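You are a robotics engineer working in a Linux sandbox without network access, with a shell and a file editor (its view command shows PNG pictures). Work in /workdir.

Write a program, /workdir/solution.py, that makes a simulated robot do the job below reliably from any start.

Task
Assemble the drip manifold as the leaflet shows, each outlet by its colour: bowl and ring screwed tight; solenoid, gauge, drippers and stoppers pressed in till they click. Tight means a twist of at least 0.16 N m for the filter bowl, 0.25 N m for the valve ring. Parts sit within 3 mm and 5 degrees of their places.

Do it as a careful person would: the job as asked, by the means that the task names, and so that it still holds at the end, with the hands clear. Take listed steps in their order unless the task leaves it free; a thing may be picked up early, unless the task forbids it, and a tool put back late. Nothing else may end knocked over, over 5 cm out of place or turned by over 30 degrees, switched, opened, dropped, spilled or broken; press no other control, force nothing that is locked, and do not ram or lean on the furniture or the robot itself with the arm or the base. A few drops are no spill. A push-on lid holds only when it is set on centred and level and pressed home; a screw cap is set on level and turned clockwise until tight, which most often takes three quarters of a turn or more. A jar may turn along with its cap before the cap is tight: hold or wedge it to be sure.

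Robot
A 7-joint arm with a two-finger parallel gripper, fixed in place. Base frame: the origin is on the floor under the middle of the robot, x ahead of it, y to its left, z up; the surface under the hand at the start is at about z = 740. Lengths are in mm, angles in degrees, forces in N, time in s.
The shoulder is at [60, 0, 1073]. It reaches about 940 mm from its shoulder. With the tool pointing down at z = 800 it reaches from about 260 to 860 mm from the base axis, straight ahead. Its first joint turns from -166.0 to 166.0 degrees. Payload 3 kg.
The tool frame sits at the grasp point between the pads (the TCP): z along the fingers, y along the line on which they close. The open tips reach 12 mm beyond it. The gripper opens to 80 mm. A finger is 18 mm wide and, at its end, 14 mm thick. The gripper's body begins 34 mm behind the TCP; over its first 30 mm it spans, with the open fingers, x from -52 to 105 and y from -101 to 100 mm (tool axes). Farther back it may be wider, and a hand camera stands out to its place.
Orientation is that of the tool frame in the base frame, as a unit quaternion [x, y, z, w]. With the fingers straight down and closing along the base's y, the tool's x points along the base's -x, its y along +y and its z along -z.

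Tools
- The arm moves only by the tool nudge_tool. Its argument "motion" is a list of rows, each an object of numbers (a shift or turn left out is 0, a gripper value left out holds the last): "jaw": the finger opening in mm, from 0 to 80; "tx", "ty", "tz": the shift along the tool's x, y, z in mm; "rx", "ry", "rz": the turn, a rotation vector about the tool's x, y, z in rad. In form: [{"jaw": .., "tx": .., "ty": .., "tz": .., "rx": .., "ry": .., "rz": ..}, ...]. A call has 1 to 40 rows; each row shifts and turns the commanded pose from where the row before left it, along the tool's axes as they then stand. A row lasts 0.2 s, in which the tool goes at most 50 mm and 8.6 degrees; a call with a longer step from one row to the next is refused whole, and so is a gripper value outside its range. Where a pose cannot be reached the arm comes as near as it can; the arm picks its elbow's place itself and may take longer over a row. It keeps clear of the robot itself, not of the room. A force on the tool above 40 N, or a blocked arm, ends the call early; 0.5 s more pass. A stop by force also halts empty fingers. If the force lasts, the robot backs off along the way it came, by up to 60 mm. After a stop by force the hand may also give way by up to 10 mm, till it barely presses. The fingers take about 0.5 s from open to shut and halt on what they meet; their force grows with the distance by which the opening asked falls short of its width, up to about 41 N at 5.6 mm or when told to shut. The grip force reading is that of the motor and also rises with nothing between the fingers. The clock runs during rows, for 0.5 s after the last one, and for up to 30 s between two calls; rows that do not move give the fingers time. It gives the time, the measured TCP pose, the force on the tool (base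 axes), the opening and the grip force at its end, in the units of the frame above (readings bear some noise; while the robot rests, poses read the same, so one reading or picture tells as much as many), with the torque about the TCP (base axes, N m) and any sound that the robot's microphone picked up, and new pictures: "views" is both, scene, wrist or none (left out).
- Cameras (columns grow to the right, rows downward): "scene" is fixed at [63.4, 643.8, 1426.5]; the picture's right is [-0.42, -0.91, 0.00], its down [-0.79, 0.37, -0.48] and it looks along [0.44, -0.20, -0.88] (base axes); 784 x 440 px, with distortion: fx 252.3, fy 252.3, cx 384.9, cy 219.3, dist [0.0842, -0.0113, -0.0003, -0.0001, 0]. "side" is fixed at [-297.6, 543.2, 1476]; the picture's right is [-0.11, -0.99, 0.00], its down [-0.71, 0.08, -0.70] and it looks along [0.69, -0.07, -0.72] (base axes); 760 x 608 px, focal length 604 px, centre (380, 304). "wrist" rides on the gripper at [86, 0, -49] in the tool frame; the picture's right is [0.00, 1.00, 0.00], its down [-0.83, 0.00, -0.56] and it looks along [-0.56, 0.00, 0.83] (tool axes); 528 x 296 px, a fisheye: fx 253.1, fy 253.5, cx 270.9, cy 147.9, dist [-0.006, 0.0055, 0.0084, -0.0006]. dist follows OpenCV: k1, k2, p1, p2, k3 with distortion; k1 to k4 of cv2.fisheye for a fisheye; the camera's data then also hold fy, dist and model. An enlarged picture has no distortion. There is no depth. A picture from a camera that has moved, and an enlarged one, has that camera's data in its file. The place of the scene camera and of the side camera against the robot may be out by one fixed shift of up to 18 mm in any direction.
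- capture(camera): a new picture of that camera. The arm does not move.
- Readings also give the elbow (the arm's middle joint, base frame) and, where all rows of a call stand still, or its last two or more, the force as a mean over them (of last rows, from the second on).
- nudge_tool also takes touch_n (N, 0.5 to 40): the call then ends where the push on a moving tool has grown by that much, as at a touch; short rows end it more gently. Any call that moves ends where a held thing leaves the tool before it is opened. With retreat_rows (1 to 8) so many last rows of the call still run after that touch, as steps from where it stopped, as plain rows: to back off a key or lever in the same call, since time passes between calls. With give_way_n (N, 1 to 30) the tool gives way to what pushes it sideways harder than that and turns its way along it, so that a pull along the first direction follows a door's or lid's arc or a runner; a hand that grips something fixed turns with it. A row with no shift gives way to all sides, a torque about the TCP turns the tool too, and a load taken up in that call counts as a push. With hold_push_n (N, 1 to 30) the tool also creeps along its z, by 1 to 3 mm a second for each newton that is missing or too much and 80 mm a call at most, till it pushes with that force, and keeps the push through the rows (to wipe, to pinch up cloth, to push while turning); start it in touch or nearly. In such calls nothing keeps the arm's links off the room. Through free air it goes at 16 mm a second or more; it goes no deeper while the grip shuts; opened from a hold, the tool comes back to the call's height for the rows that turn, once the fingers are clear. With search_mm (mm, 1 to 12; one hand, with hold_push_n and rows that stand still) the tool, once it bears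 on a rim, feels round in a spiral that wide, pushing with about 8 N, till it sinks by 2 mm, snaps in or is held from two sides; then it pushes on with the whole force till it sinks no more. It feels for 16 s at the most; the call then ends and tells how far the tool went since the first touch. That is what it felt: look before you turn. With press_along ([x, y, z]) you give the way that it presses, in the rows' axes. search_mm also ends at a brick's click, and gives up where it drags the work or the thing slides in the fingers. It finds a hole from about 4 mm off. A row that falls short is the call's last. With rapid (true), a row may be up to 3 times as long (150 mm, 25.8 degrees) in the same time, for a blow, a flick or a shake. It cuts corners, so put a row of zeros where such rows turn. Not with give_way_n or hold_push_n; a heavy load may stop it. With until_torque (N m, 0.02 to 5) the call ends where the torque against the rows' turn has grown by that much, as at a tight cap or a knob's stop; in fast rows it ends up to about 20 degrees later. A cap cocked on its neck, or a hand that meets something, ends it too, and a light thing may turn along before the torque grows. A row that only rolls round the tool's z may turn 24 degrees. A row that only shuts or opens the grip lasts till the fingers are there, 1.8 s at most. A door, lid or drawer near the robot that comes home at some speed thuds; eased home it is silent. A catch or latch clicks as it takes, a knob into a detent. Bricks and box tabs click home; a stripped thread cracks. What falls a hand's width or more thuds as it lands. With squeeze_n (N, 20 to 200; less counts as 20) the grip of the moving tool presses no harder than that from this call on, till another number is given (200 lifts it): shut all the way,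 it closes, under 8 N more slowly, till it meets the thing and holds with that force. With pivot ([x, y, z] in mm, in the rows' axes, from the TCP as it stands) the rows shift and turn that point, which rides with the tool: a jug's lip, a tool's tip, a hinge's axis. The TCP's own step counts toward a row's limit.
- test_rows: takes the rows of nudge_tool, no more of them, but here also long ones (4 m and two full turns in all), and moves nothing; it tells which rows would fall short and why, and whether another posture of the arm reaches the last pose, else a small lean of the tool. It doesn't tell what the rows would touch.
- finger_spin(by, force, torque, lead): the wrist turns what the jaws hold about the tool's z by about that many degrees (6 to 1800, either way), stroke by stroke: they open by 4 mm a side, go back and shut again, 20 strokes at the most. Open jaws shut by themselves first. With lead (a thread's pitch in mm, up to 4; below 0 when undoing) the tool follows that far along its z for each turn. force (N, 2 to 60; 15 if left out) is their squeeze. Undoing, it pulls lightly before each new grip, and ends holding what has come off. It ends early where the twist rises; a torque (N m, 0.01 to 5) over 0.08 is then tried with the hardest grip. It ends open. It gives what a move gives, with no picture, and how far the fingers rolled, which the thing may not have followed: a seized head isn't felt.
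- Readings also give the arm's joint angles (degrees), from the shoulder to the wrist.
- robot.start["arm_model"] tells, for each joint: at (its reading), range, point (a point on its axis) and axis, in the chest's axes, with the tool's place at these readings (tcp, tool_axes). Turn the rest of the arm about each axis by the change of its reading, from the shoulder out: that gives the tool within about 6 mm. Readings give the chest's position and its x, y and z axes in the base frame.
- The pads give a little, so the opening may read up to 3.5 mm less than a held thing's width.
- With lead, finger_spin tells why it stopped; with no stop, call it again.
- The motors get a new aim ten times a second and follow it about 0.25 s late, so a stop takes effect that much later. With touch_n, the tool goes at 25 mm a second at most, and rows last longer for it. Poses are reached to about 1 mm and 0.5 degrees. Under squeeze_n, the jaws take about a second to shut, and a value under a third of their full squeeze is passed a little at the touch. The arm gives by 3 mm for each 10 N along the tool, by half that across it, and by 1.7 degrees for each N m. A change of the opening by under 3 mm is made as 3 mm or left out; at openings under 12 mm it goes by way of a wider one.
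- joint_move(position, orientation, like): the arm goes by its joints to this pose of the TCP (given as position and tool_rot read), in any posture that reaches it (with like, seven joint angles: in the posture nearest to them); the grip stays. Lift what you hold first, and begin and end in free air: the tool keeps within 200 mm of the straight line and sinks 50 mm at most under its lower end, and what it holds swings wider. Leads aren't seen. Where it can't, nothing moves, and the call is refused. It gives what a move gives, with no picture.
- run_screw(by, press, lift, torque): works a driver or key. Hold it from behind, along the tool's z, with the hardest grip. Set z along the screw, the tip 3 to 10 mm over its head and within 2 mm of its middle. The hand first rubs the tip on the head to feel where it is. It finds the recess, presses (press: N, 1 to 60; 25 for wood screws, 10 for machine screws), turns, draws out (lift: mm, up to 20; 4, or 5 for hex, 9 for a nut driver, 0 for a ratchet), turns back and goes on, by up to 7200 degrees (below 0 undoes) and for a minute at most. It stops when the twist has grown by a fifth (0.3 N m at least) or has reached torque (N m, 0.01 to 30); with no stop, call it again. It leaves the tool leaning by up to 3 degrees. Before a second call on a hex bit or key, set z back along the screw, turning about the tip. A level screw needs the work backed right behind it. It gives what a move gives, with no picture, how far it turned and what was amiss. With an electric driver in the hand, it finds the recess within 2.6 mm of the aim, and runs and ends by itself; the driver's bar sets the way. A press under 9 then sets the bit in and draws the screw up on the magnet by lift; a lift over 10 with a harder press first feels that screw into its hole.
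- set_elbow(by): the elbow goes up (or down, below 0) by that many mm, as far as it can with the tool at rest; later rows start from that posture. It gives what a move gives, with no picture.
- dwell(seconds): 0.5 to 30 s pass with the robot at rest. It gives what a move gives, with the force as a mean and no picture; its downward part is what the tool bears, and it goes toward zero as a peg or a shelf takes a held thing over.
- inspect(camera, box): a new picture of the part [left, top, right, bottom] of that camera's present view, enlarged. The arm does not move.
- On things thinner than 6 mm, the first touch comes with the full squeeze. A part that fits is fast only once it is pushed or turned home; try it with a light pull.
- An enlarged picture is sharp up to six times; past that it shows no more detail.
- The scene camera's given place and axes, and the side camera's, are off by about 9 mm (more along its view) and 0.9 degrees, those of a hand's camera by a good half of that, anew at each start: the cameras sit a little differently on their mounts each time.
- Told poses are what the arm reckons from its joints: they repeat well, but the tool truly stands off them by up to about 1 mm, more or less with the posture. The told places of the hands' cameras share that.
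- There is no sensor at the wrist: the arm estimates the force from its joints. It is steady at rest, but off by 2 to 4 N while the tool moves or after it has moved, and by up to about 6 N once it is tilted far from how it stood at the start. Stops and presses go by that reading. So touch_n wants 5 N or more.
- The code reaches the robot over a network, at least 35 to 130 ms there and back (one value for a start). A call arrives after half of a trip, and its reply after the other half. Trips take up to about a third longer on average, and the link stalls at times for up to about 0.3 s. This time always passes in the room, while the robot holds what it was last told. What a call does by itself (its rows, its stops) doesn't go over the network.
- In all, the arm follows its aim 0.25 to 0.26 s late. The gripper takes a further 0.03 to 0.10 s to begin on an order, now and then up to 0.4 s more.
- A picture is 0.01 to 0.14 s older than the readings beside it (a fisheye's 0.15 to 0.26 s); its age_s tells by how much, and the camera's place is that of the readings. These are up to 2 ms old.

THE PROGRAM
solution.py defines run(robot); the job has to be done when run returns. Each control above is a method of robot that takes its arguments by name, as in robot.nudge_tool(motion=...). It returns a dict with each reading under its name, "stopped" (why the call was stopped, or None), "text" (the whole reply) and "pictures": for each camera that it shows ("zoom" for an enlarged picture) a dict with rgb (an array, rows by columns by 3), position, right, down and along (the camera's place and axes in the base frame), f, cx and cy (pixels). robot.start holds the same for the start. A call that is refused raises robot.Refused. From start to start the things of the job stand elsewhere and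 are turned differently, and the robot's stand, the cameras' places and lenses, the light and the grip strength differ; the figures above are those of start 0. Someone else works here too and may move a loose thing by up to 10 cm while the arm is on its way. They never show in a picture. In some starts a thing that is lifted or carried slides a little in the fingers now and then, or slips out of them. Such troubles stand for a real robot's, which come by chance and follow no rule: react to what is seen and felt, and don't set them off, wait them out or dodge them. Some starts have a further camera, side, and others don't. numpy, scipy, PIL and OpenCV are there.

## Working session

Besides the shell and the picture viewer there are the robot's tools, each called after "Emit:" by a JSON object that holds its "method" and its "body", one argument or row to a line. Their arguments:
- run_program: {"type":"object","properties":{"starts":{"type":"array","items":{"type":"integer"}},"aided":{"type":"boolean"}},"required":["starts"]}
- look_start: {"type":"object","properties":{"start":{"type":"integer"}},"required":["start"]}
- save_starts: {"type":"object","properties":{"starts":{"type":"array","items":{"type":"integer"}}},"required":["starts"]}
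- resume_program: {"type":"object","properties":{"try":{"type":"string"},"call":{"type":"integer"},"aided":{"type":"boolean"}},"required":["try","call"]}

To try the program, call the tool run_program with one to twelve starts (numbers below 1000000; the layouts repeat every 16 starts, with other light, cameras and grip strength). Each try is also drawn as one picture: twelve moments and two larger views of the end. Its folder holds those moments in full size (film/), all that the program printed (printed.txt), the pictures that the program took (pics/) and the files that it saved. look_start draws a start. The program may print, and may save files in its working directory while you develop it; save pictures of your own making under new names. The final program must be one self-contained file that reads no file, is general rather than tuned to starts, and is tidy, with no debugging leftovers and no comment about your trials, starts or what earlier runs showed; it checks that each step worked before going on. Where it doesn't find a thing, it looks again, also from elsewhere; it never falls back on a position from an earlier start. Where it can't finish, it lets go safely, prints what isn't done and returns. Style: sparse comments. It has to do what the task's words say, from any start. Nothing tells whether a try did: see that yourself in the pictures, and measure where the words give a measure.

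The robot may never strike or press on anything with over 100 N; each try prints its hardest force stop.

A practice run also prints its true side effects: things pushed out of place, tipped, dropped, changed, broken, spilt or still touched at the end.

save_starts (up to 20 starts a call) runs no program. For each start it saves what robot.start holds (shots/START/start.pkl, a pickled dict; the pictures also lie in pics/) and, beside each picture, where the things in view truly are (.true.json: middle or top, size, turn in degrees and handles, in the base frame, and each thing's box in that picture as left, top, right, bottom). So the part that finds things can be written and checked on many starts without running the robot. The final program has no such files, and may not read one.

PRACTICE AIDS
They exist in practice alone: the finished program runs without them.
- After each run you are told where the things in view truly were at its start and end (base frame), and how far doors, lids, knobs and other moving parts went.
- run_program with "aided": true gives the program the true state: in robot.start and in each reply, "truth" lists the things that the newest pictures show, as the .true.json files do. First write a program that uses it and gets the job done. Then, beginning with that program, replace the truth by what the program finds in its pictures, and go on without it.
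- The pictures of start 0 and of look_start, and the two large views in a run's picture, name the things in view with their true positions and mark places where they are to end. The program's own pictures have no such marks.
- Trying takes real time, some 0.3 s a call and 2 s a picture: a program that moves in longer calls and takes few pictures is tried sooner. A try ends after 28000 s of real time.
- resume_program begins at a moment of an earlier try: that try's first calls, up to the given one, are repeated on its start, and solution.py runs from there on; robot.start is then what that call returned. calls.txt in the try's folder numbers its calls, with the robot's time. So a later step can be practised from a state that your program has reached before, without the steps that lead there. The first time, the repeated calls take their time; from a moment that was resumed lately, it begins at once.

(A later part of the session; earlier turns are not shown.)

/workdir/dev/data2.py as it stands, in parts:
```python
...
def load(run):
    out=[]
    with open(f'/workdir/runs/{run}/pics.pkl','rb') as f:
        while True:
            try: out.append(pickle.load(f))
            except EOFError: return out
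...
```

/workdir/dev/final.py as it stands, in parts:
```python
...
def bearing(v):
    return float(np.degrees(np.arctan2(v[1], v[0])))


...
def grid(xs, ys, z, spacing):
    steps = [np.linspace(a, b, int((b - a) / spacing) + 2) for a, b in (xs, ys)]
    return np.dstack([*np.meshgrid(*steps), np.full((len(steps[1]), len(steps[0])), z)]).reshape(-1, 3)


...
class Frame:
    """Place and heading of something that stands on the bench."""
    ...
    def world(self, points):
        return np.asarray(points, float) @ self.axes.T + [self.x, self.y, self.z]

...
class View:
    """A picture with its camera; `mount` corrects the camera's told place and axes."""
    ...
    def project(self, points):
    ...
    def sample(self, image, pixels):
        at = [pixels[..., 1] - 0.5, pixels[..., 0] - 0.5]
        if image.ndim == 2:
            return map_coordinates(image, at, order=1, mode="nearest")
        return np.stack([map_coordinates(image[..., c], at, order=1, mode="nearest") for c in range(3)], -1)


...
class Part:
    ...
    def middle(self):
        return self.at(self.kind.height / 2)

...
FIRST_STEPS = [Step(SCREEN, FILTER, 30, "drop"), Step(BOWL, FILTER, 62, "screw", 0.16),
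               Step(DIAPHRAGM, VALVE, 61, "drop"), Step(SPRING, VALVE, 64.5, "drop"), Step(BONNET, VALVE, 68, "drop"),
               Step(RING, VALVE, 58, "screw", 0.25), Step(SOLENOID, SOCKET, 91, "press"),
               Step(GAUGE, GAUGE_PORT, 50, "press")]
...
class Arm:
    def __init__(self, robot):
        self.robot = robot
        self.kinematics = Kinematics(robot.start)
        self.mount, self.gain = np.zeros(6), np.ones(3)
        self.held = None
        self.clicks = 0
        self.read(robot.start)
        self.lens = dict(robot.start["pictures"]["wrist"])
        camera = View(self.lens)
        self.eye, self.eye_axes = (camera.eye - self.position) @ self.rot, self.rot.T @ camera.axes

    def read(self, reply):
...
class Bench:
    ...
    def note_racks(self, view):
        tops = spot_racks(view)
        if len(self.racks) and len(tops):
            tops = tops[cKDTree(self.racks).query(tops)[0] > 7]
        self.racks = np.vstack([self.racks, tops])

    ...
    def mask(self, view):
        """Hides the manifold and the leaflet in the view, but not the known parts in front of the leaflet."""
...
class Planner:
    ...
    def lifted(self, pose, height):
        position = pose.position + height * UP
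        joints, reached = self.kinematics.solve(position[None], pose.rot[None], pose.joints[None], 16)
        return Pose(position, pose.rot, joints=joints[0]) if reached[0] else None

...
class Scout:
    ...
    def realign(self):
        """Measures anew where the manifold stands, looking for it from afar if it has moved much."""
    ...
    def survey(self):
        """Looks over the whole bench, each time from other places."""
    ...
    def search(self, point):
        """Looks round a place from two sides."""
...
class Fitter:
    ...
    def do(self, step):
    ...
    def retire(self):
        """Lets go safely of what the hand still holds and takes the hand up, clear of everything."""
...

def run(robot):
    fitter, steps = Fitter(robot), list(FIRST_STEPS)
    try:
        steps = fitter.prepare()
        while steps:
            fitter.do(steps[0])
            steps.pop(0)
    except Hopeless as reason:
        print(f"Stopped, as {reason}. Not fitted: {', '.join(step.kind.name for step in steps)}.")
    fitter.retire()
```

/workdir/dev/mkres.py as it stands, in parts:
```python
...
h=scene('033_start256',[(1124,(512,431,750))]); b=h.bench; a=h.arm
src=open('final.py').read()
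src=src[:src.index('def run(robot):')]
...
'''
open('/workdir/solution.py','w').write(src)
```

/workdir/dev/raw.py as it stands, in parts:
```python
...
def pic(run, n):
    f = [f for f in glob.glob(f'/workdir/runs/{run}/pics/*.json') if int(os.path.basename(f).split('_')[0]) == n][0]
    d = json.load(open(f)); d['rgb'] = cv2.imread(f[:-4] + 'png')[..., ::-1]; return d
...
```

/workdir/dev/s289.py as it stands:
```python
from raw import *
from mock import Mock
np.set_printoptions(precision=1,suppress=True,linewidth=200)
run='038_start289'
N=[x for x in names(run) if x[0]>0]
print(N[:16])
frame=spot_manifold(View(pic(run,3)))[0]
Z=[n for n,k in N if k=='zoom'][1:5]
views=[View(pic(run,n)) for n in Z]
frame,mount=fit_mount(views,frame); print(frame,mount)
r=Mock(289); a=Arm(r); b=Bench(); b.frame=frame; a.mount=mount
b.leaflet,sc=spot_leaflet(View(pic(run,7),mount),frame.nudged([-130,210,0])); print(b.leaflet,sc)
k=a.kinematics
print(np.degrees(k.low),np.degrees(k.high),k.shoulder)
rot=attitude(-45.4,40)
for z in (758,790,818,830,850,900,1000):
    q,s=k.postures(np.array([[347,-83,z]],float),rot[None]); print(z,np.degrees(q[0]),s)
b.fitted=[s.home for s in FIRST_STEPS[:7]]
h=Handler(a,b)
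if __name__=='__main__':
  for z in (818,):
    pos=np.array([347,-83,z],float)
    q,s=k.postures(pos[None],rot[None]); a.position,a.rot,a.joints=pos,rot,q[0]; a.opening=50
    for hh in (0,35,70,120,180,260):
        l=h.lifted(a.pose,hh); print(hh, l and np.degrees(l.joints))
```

View /workdir/m0.png

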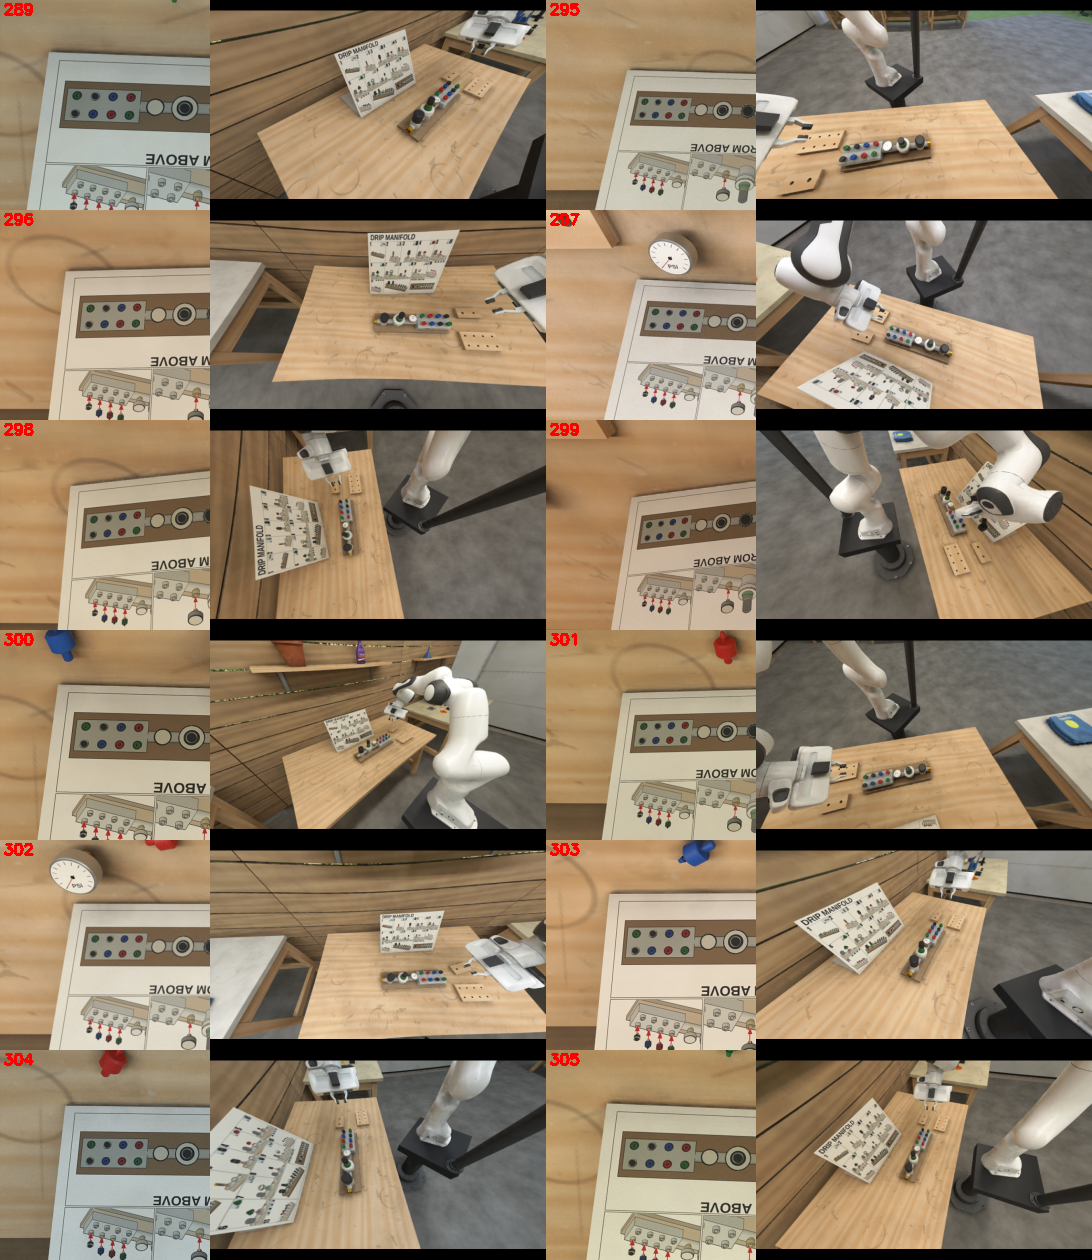

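View /workdir/runs/040_start289/film.png

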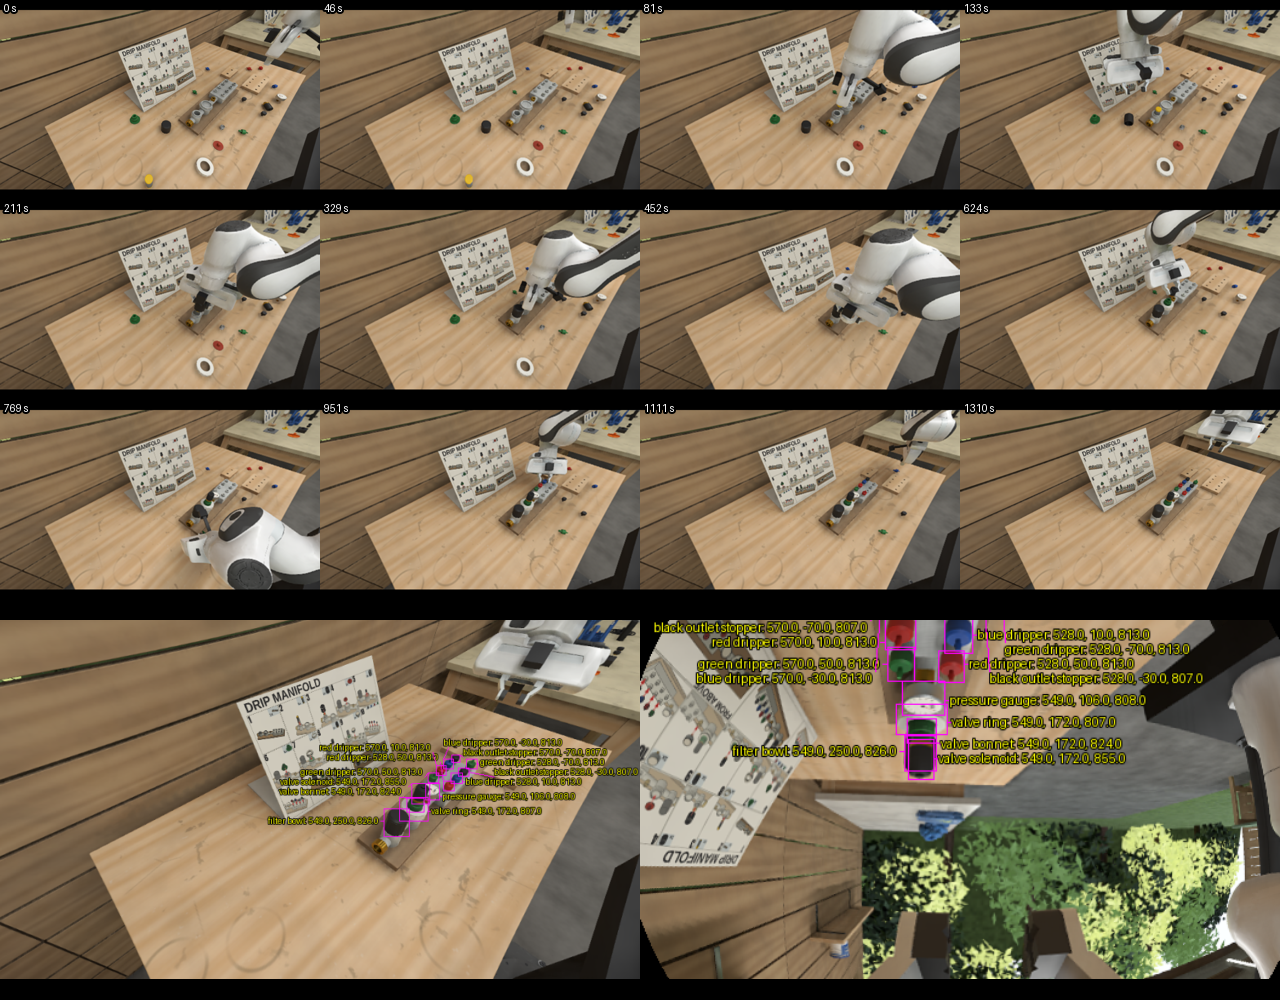

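```bash
cd /workdir/dev; export OMP_NUM_THREADS=1 OPENBLAS_NUM_THREADS=1; cp ../solution.py keep_solution.py; cat > mkres2.py <<'EOF'
from s289 import *
top=views[0].project(frame.world(grid((-70,70),(-5,5),55,5))); grey=np.median(views[0].sample(views[0].image,top),0); gain=grey.mean()/grey
for n in [n for n,k in N if k=='wrist'][2:10]: b.note_racks(b.mask(View(pic(run,n),mount,gain)))
src=open('final.py').read(); src=src[:src.index('def run(robot):')]
start=pickle.load(open('/workdir/shots/289/start.pkl','rb'))
st={k:v for k,v in start.items() if k!='pictures'}; st['pictures']={'wrist':start['pictures']['wrist']}
F=lambda f:(f.x,f.y,f.yaw,f.z)
pickle.dump(dict(start=st,frame=F(b.frame),leaflet=F(b.leaflet),racks=b.racks,mount=mount,gain=gain),open('/workdir/res289.pkl','wb'))
src+='''
def run(robot):
    import pickle
    d = pickle.load(open("/workdir/res289.pkl", "rb"))
    now = robot.start
    class R:
        start = d["start"]
        Refused = robot.Refused
        def __getattr__(self, name): return getattr(robot, name)
    f = Fitter(R()); b = f.bench
    f.arm.read(now); f.arm.mount, f.arm.gain = d["mount"], d["gain"]
    b.frame, b.leaflet, b.racks = Frame(*d["frame"]), Frame(*d["leaflet"]), d["racks"]
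    b.fitted = [s.home for s in FIRST_STEPS[:6]]
    b.trodden = [np.array(p, float) for p in [(372,143,750),(349,-21,750),(330,-181,750),(376,-285,750),(496,-430,750),(739,-175,750),(662,84,750),(509,570,750),(751,446,750)]]
    print("at", f.arm.position, np.degrees(f.arm.joints).round(), f.arm.opening, "liftable", [bool(f.planner.lifted(f.arm.pose, h)) for h in (0, 35, 120)])
    un = Planner.unfold
    def unfold(self, *a):
        r = un(self, *a); print("unfold", r); return r
    Planner.unfold = unfold
    f.scout.search(f.arm.position)
    print([(p.kind.name, p.middle.round(1), round(bearing(p.axis))) for p in b.loose])
    f.scout.realign(); f.scout.survey()
    rec = Fitter.recover
    def recover(self):
        import sys; print("trouble", sys.exc_info()[1]); rec(self)
    Fitter.recover = recover
    print(FIRST_STEPS[6].kind.name)
    f.do(FIRST_STEPS[6]); print("done", f.arm.clicks)
    f.retire()
'''
open('/workdir/solution.py','w').write(src)
print([s.kind.name for s in FIRST_STEPS], len(b.racks), gain)
EOF
python mkres2.py | tail -1
python - <<'EOF'
import cv2,numpy as np,glob,os
rows=[]
for s,n in ((289,167),(298,703),(299,525),(300,1082),(304,519),(304,546),(304,762)):
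    fs=sorted(glob.glob(f'/workdir/runs/040_start{s}/pics/*.png'),key=lambda f:int(os.path.basename(f).split('_')[0]))
    i=[int(os.path.basename(f).split('_')[0]) for f in fs].index(n); T=[]
    for f in fs[i-3:i+4]:
        im=cv2.imread(f); k=180/max(im.shape[:2]); im=cv2.resize(im,None,fx=k,fy=k,interpolation=cv2.INTER_AREA)
        t=np.zeros((180,180,3),np.uint8); t[:im.shape[0],:im.shape[1]]=im[:180,:180]; cv2.putText(t,f"{s}:{os.path.basename(f).split('_')[0]}",(3,14),0,.45,(0,255,255),1); T.append(t)
    rows.append(np.hstack(T))
cv2.imwrite('/workdir/m0.png',np.vstack(rows))
EOF
```

```text
['filter screen', 'filter bowl', 'diaphragm', 'spring', 'bonnet', 'valve ring', 'solenoid', 'gauge'] 582 [1.1 1.  1. ]
```

View /workdir/m0.png

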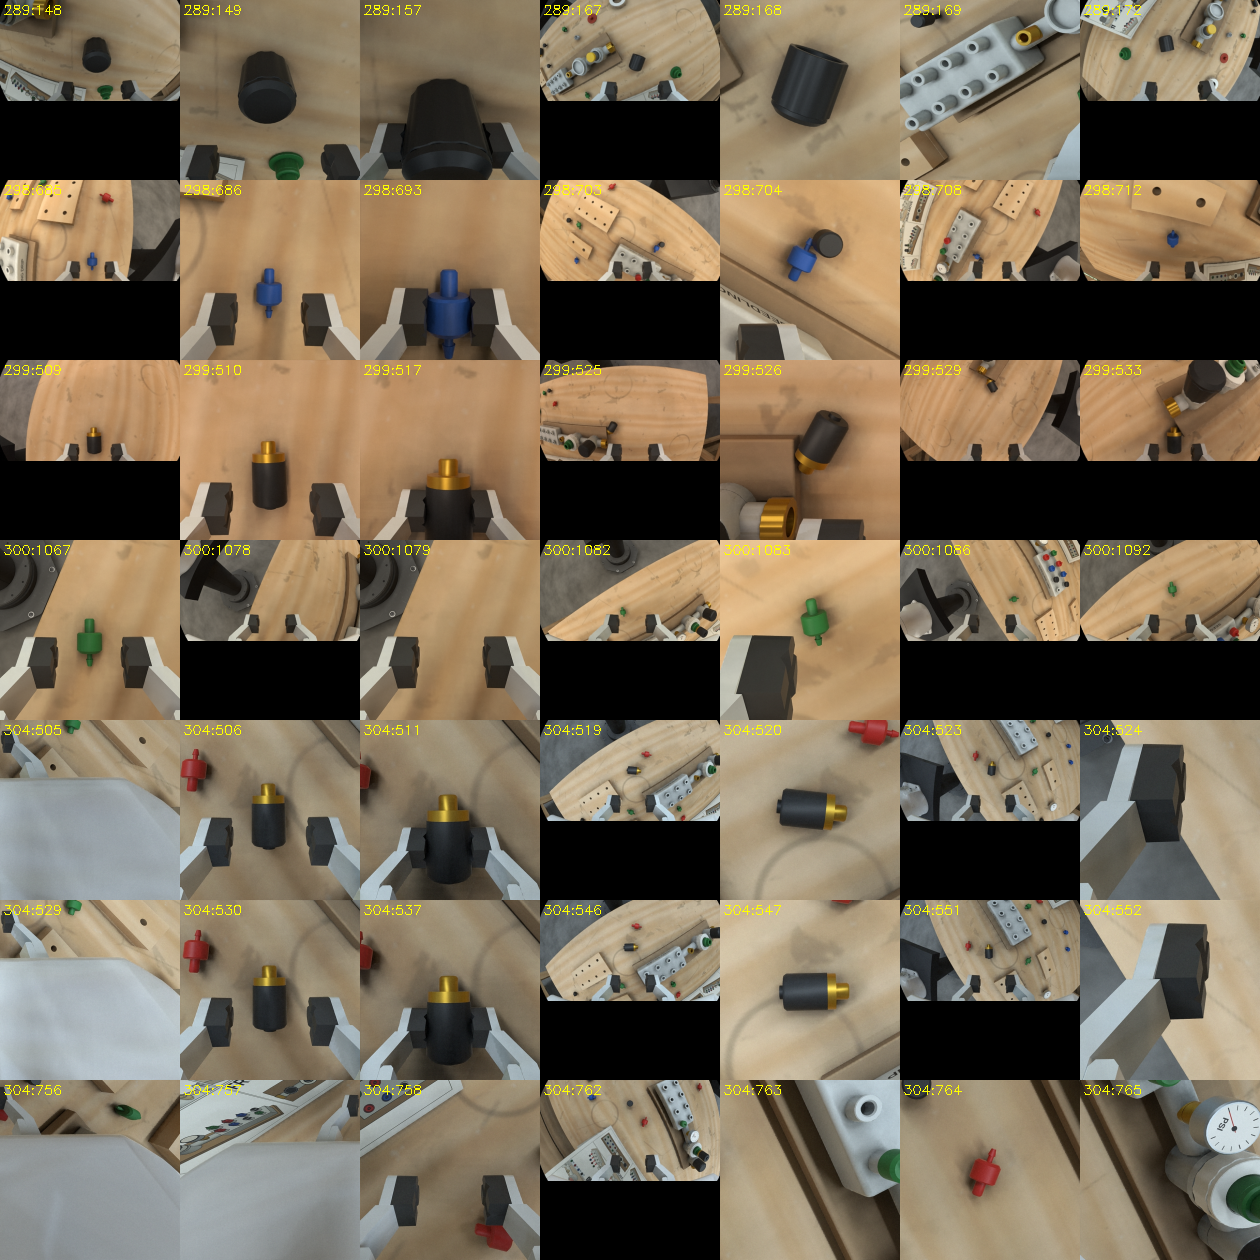

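Emit:
{"method": "resume_program", "body": {
  "try": "038_start289",
  "call": 437
}}

```text
start 289: the program ran to its end; ended at 677 s after 145 calls; force stops 0; side effects: none; picture: runs/041_start289/film.png
truly, at the start (base frame, mm): filter screen middle [510.0, 570.0, 775.0], turned 118.0 degrees; valve diaphragm middle [414.0, 275.0, 749.0], turned -152.0 degrees; diaphragm spring middle [444.0, 188.0, 749.0], turned -28.0 degrees; valve bonnet middle [752.0, 446.0, 756.0], turned 70.0 degrees; filter bowl middle [614.0, 377.0, 763.0], turned 10.0 degrees; valve ring middle [410.0, 390.0, 749.0], turned -33.0 degrees; valve solenoid middle [352.0, -87.0, 753.0], turned -45.0 degrees; pressure gauge middle [330.0, -181.0, 758.0], turned 122.0 degrees; red dripper middle [546.0, -370.0, 750.0], turned -105.0 degrees; blue dripper middle [376.0, -285.0, 750.0], turned -115.0 degrees; black outlet stopper middle [450.0, -52.0, 752.0], turned -175.0 degrees; green dripper middle [662.0, 84.0, 750.0], turned 166.0 degrees; green dripper middle [372.0, 143.0, 750.0], turned 29.0 degrees; red dripper middle [496.0, -430.0, 750.0], turned -139.0 degrees; blue dripper middle [739.0, -175.0, 750.0], turned -94.0 degrees; black outlet stopper middle [349.0, -21.0, 752.0], turned 57.0 degrees
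truly, at the end (base frame, mm): filter screen middle [549.0, 250.0, 805.0], turned 104.0 degrees; valve diaphragm middle [549.0, 172.0, 810.0], turned -159.0 degrees; diaphragm spring middle [549.0, 172.0, 814.0], turned -3.0 degrees; valve bonnet middle [549.0, 172.0, 824.0], turned 130.0 degrees; filter bowl middle [549.0, 250.0, 826.0], turned 65.0 degrees; valve ring middle [549.0, 172.0, 807.0], turned -65.0 degrees; valve solenoid middle [549.0, 172.0, 855.0], turned -178.0 degrees; pressure gauge middle [330.0, -181.0, 758.0], turned 122.0 degrees; red dripper middle [546.0, -370.0, 750.0], turned -105.0 degrees; blue dripper middle [376.0, -285.0, 750.0], turned -115.0 degrees; black outlet stopper middle [450.0, -52.0, 752.0], turned -175.0 degrees; green dripper middle [662.0, 84.0, 750.0], turned 166.0 degrees; green dripper middle [372.0, 143.0, 750.0], turned 29.0 degrees; red dripper middle [496.0, -430.0, 750.0], turned -139.0 degrees; blue dripper middle [739.0, -175.0, 750.0], turned -94.0 degrees; black outlet stopper middle [349.0, -21.0, 752.0], turned 57.0 degrees
at [348.3 -83.1 842.2] [ -10.   -8.   -4.  172. -132.   28.  -20.] 33.0 liftable [False, False, False]
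[('solenoid', array([ 328.5, -105.2,  753.6]), 145), ('gauge', array([ 328.8, -180.9,  757.6]), 0), ('black stopper', array([349.3, -20.8, 751.8]), -117), ('green dripper', array([372.3, 142.8, 750.1]), -151), ('blue dripper', array([ 375.5, -285.8,  750.1]), 65), ('black stopper', array([449.4, -52.1, 751.8]), -166), ('red dripper', array([ 545.2, -370.7,  750.1]), -10), ('green dripper', array([662.4,  82.7, 750.1]), -17)]
solenoid
done 1
```

```bash
cd /workdir/dev; cp keep_solution.py ../solution.py; cmp ../solution.py final.py && cmp ../solution.py ../runs/040_start305/solution.py && echo same; rm -f ../res289.pkl ../res256.pkl; wc -l ../solution.py; grep -n '#' ../solution.py | grep -v '# ----'; grep -nE 'open\(|pickle|say\(|DBG|truth|imwrite|print\(' ../solution.py
```

```text
same
2234 ../solution.py
397:# For each kind: the height of the pads' middle on it, its width there, and the squeeze.
717:        if "steel" in hits:  # it looks like the bench wherever it mirrors it
1248:        if self.missed:  # at the bench's edge it would merge with the floor
1839:    # -- taking parts
1941:    # -- putting them in
2111:    # -- checking and mending
1201:    def is_open(self, port):
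1750:            ports = [port for port in (GAUGE_PORT, *OUTLETS) if bench.is_open(port)]
1910:        arm.held, self.imprint = held, Imprint(self.scout.close_up(arm.pose.carry(held)), arm.pose, held)
1948:                         and bench.is_open(port) and length(port.top - own.top) < (80 if step.kind is BOWL else 60)]
2233:        print(f"Stopped, as {reason}. Not fitted: {', '.join(step.kind.name for step in steps)}.")
```

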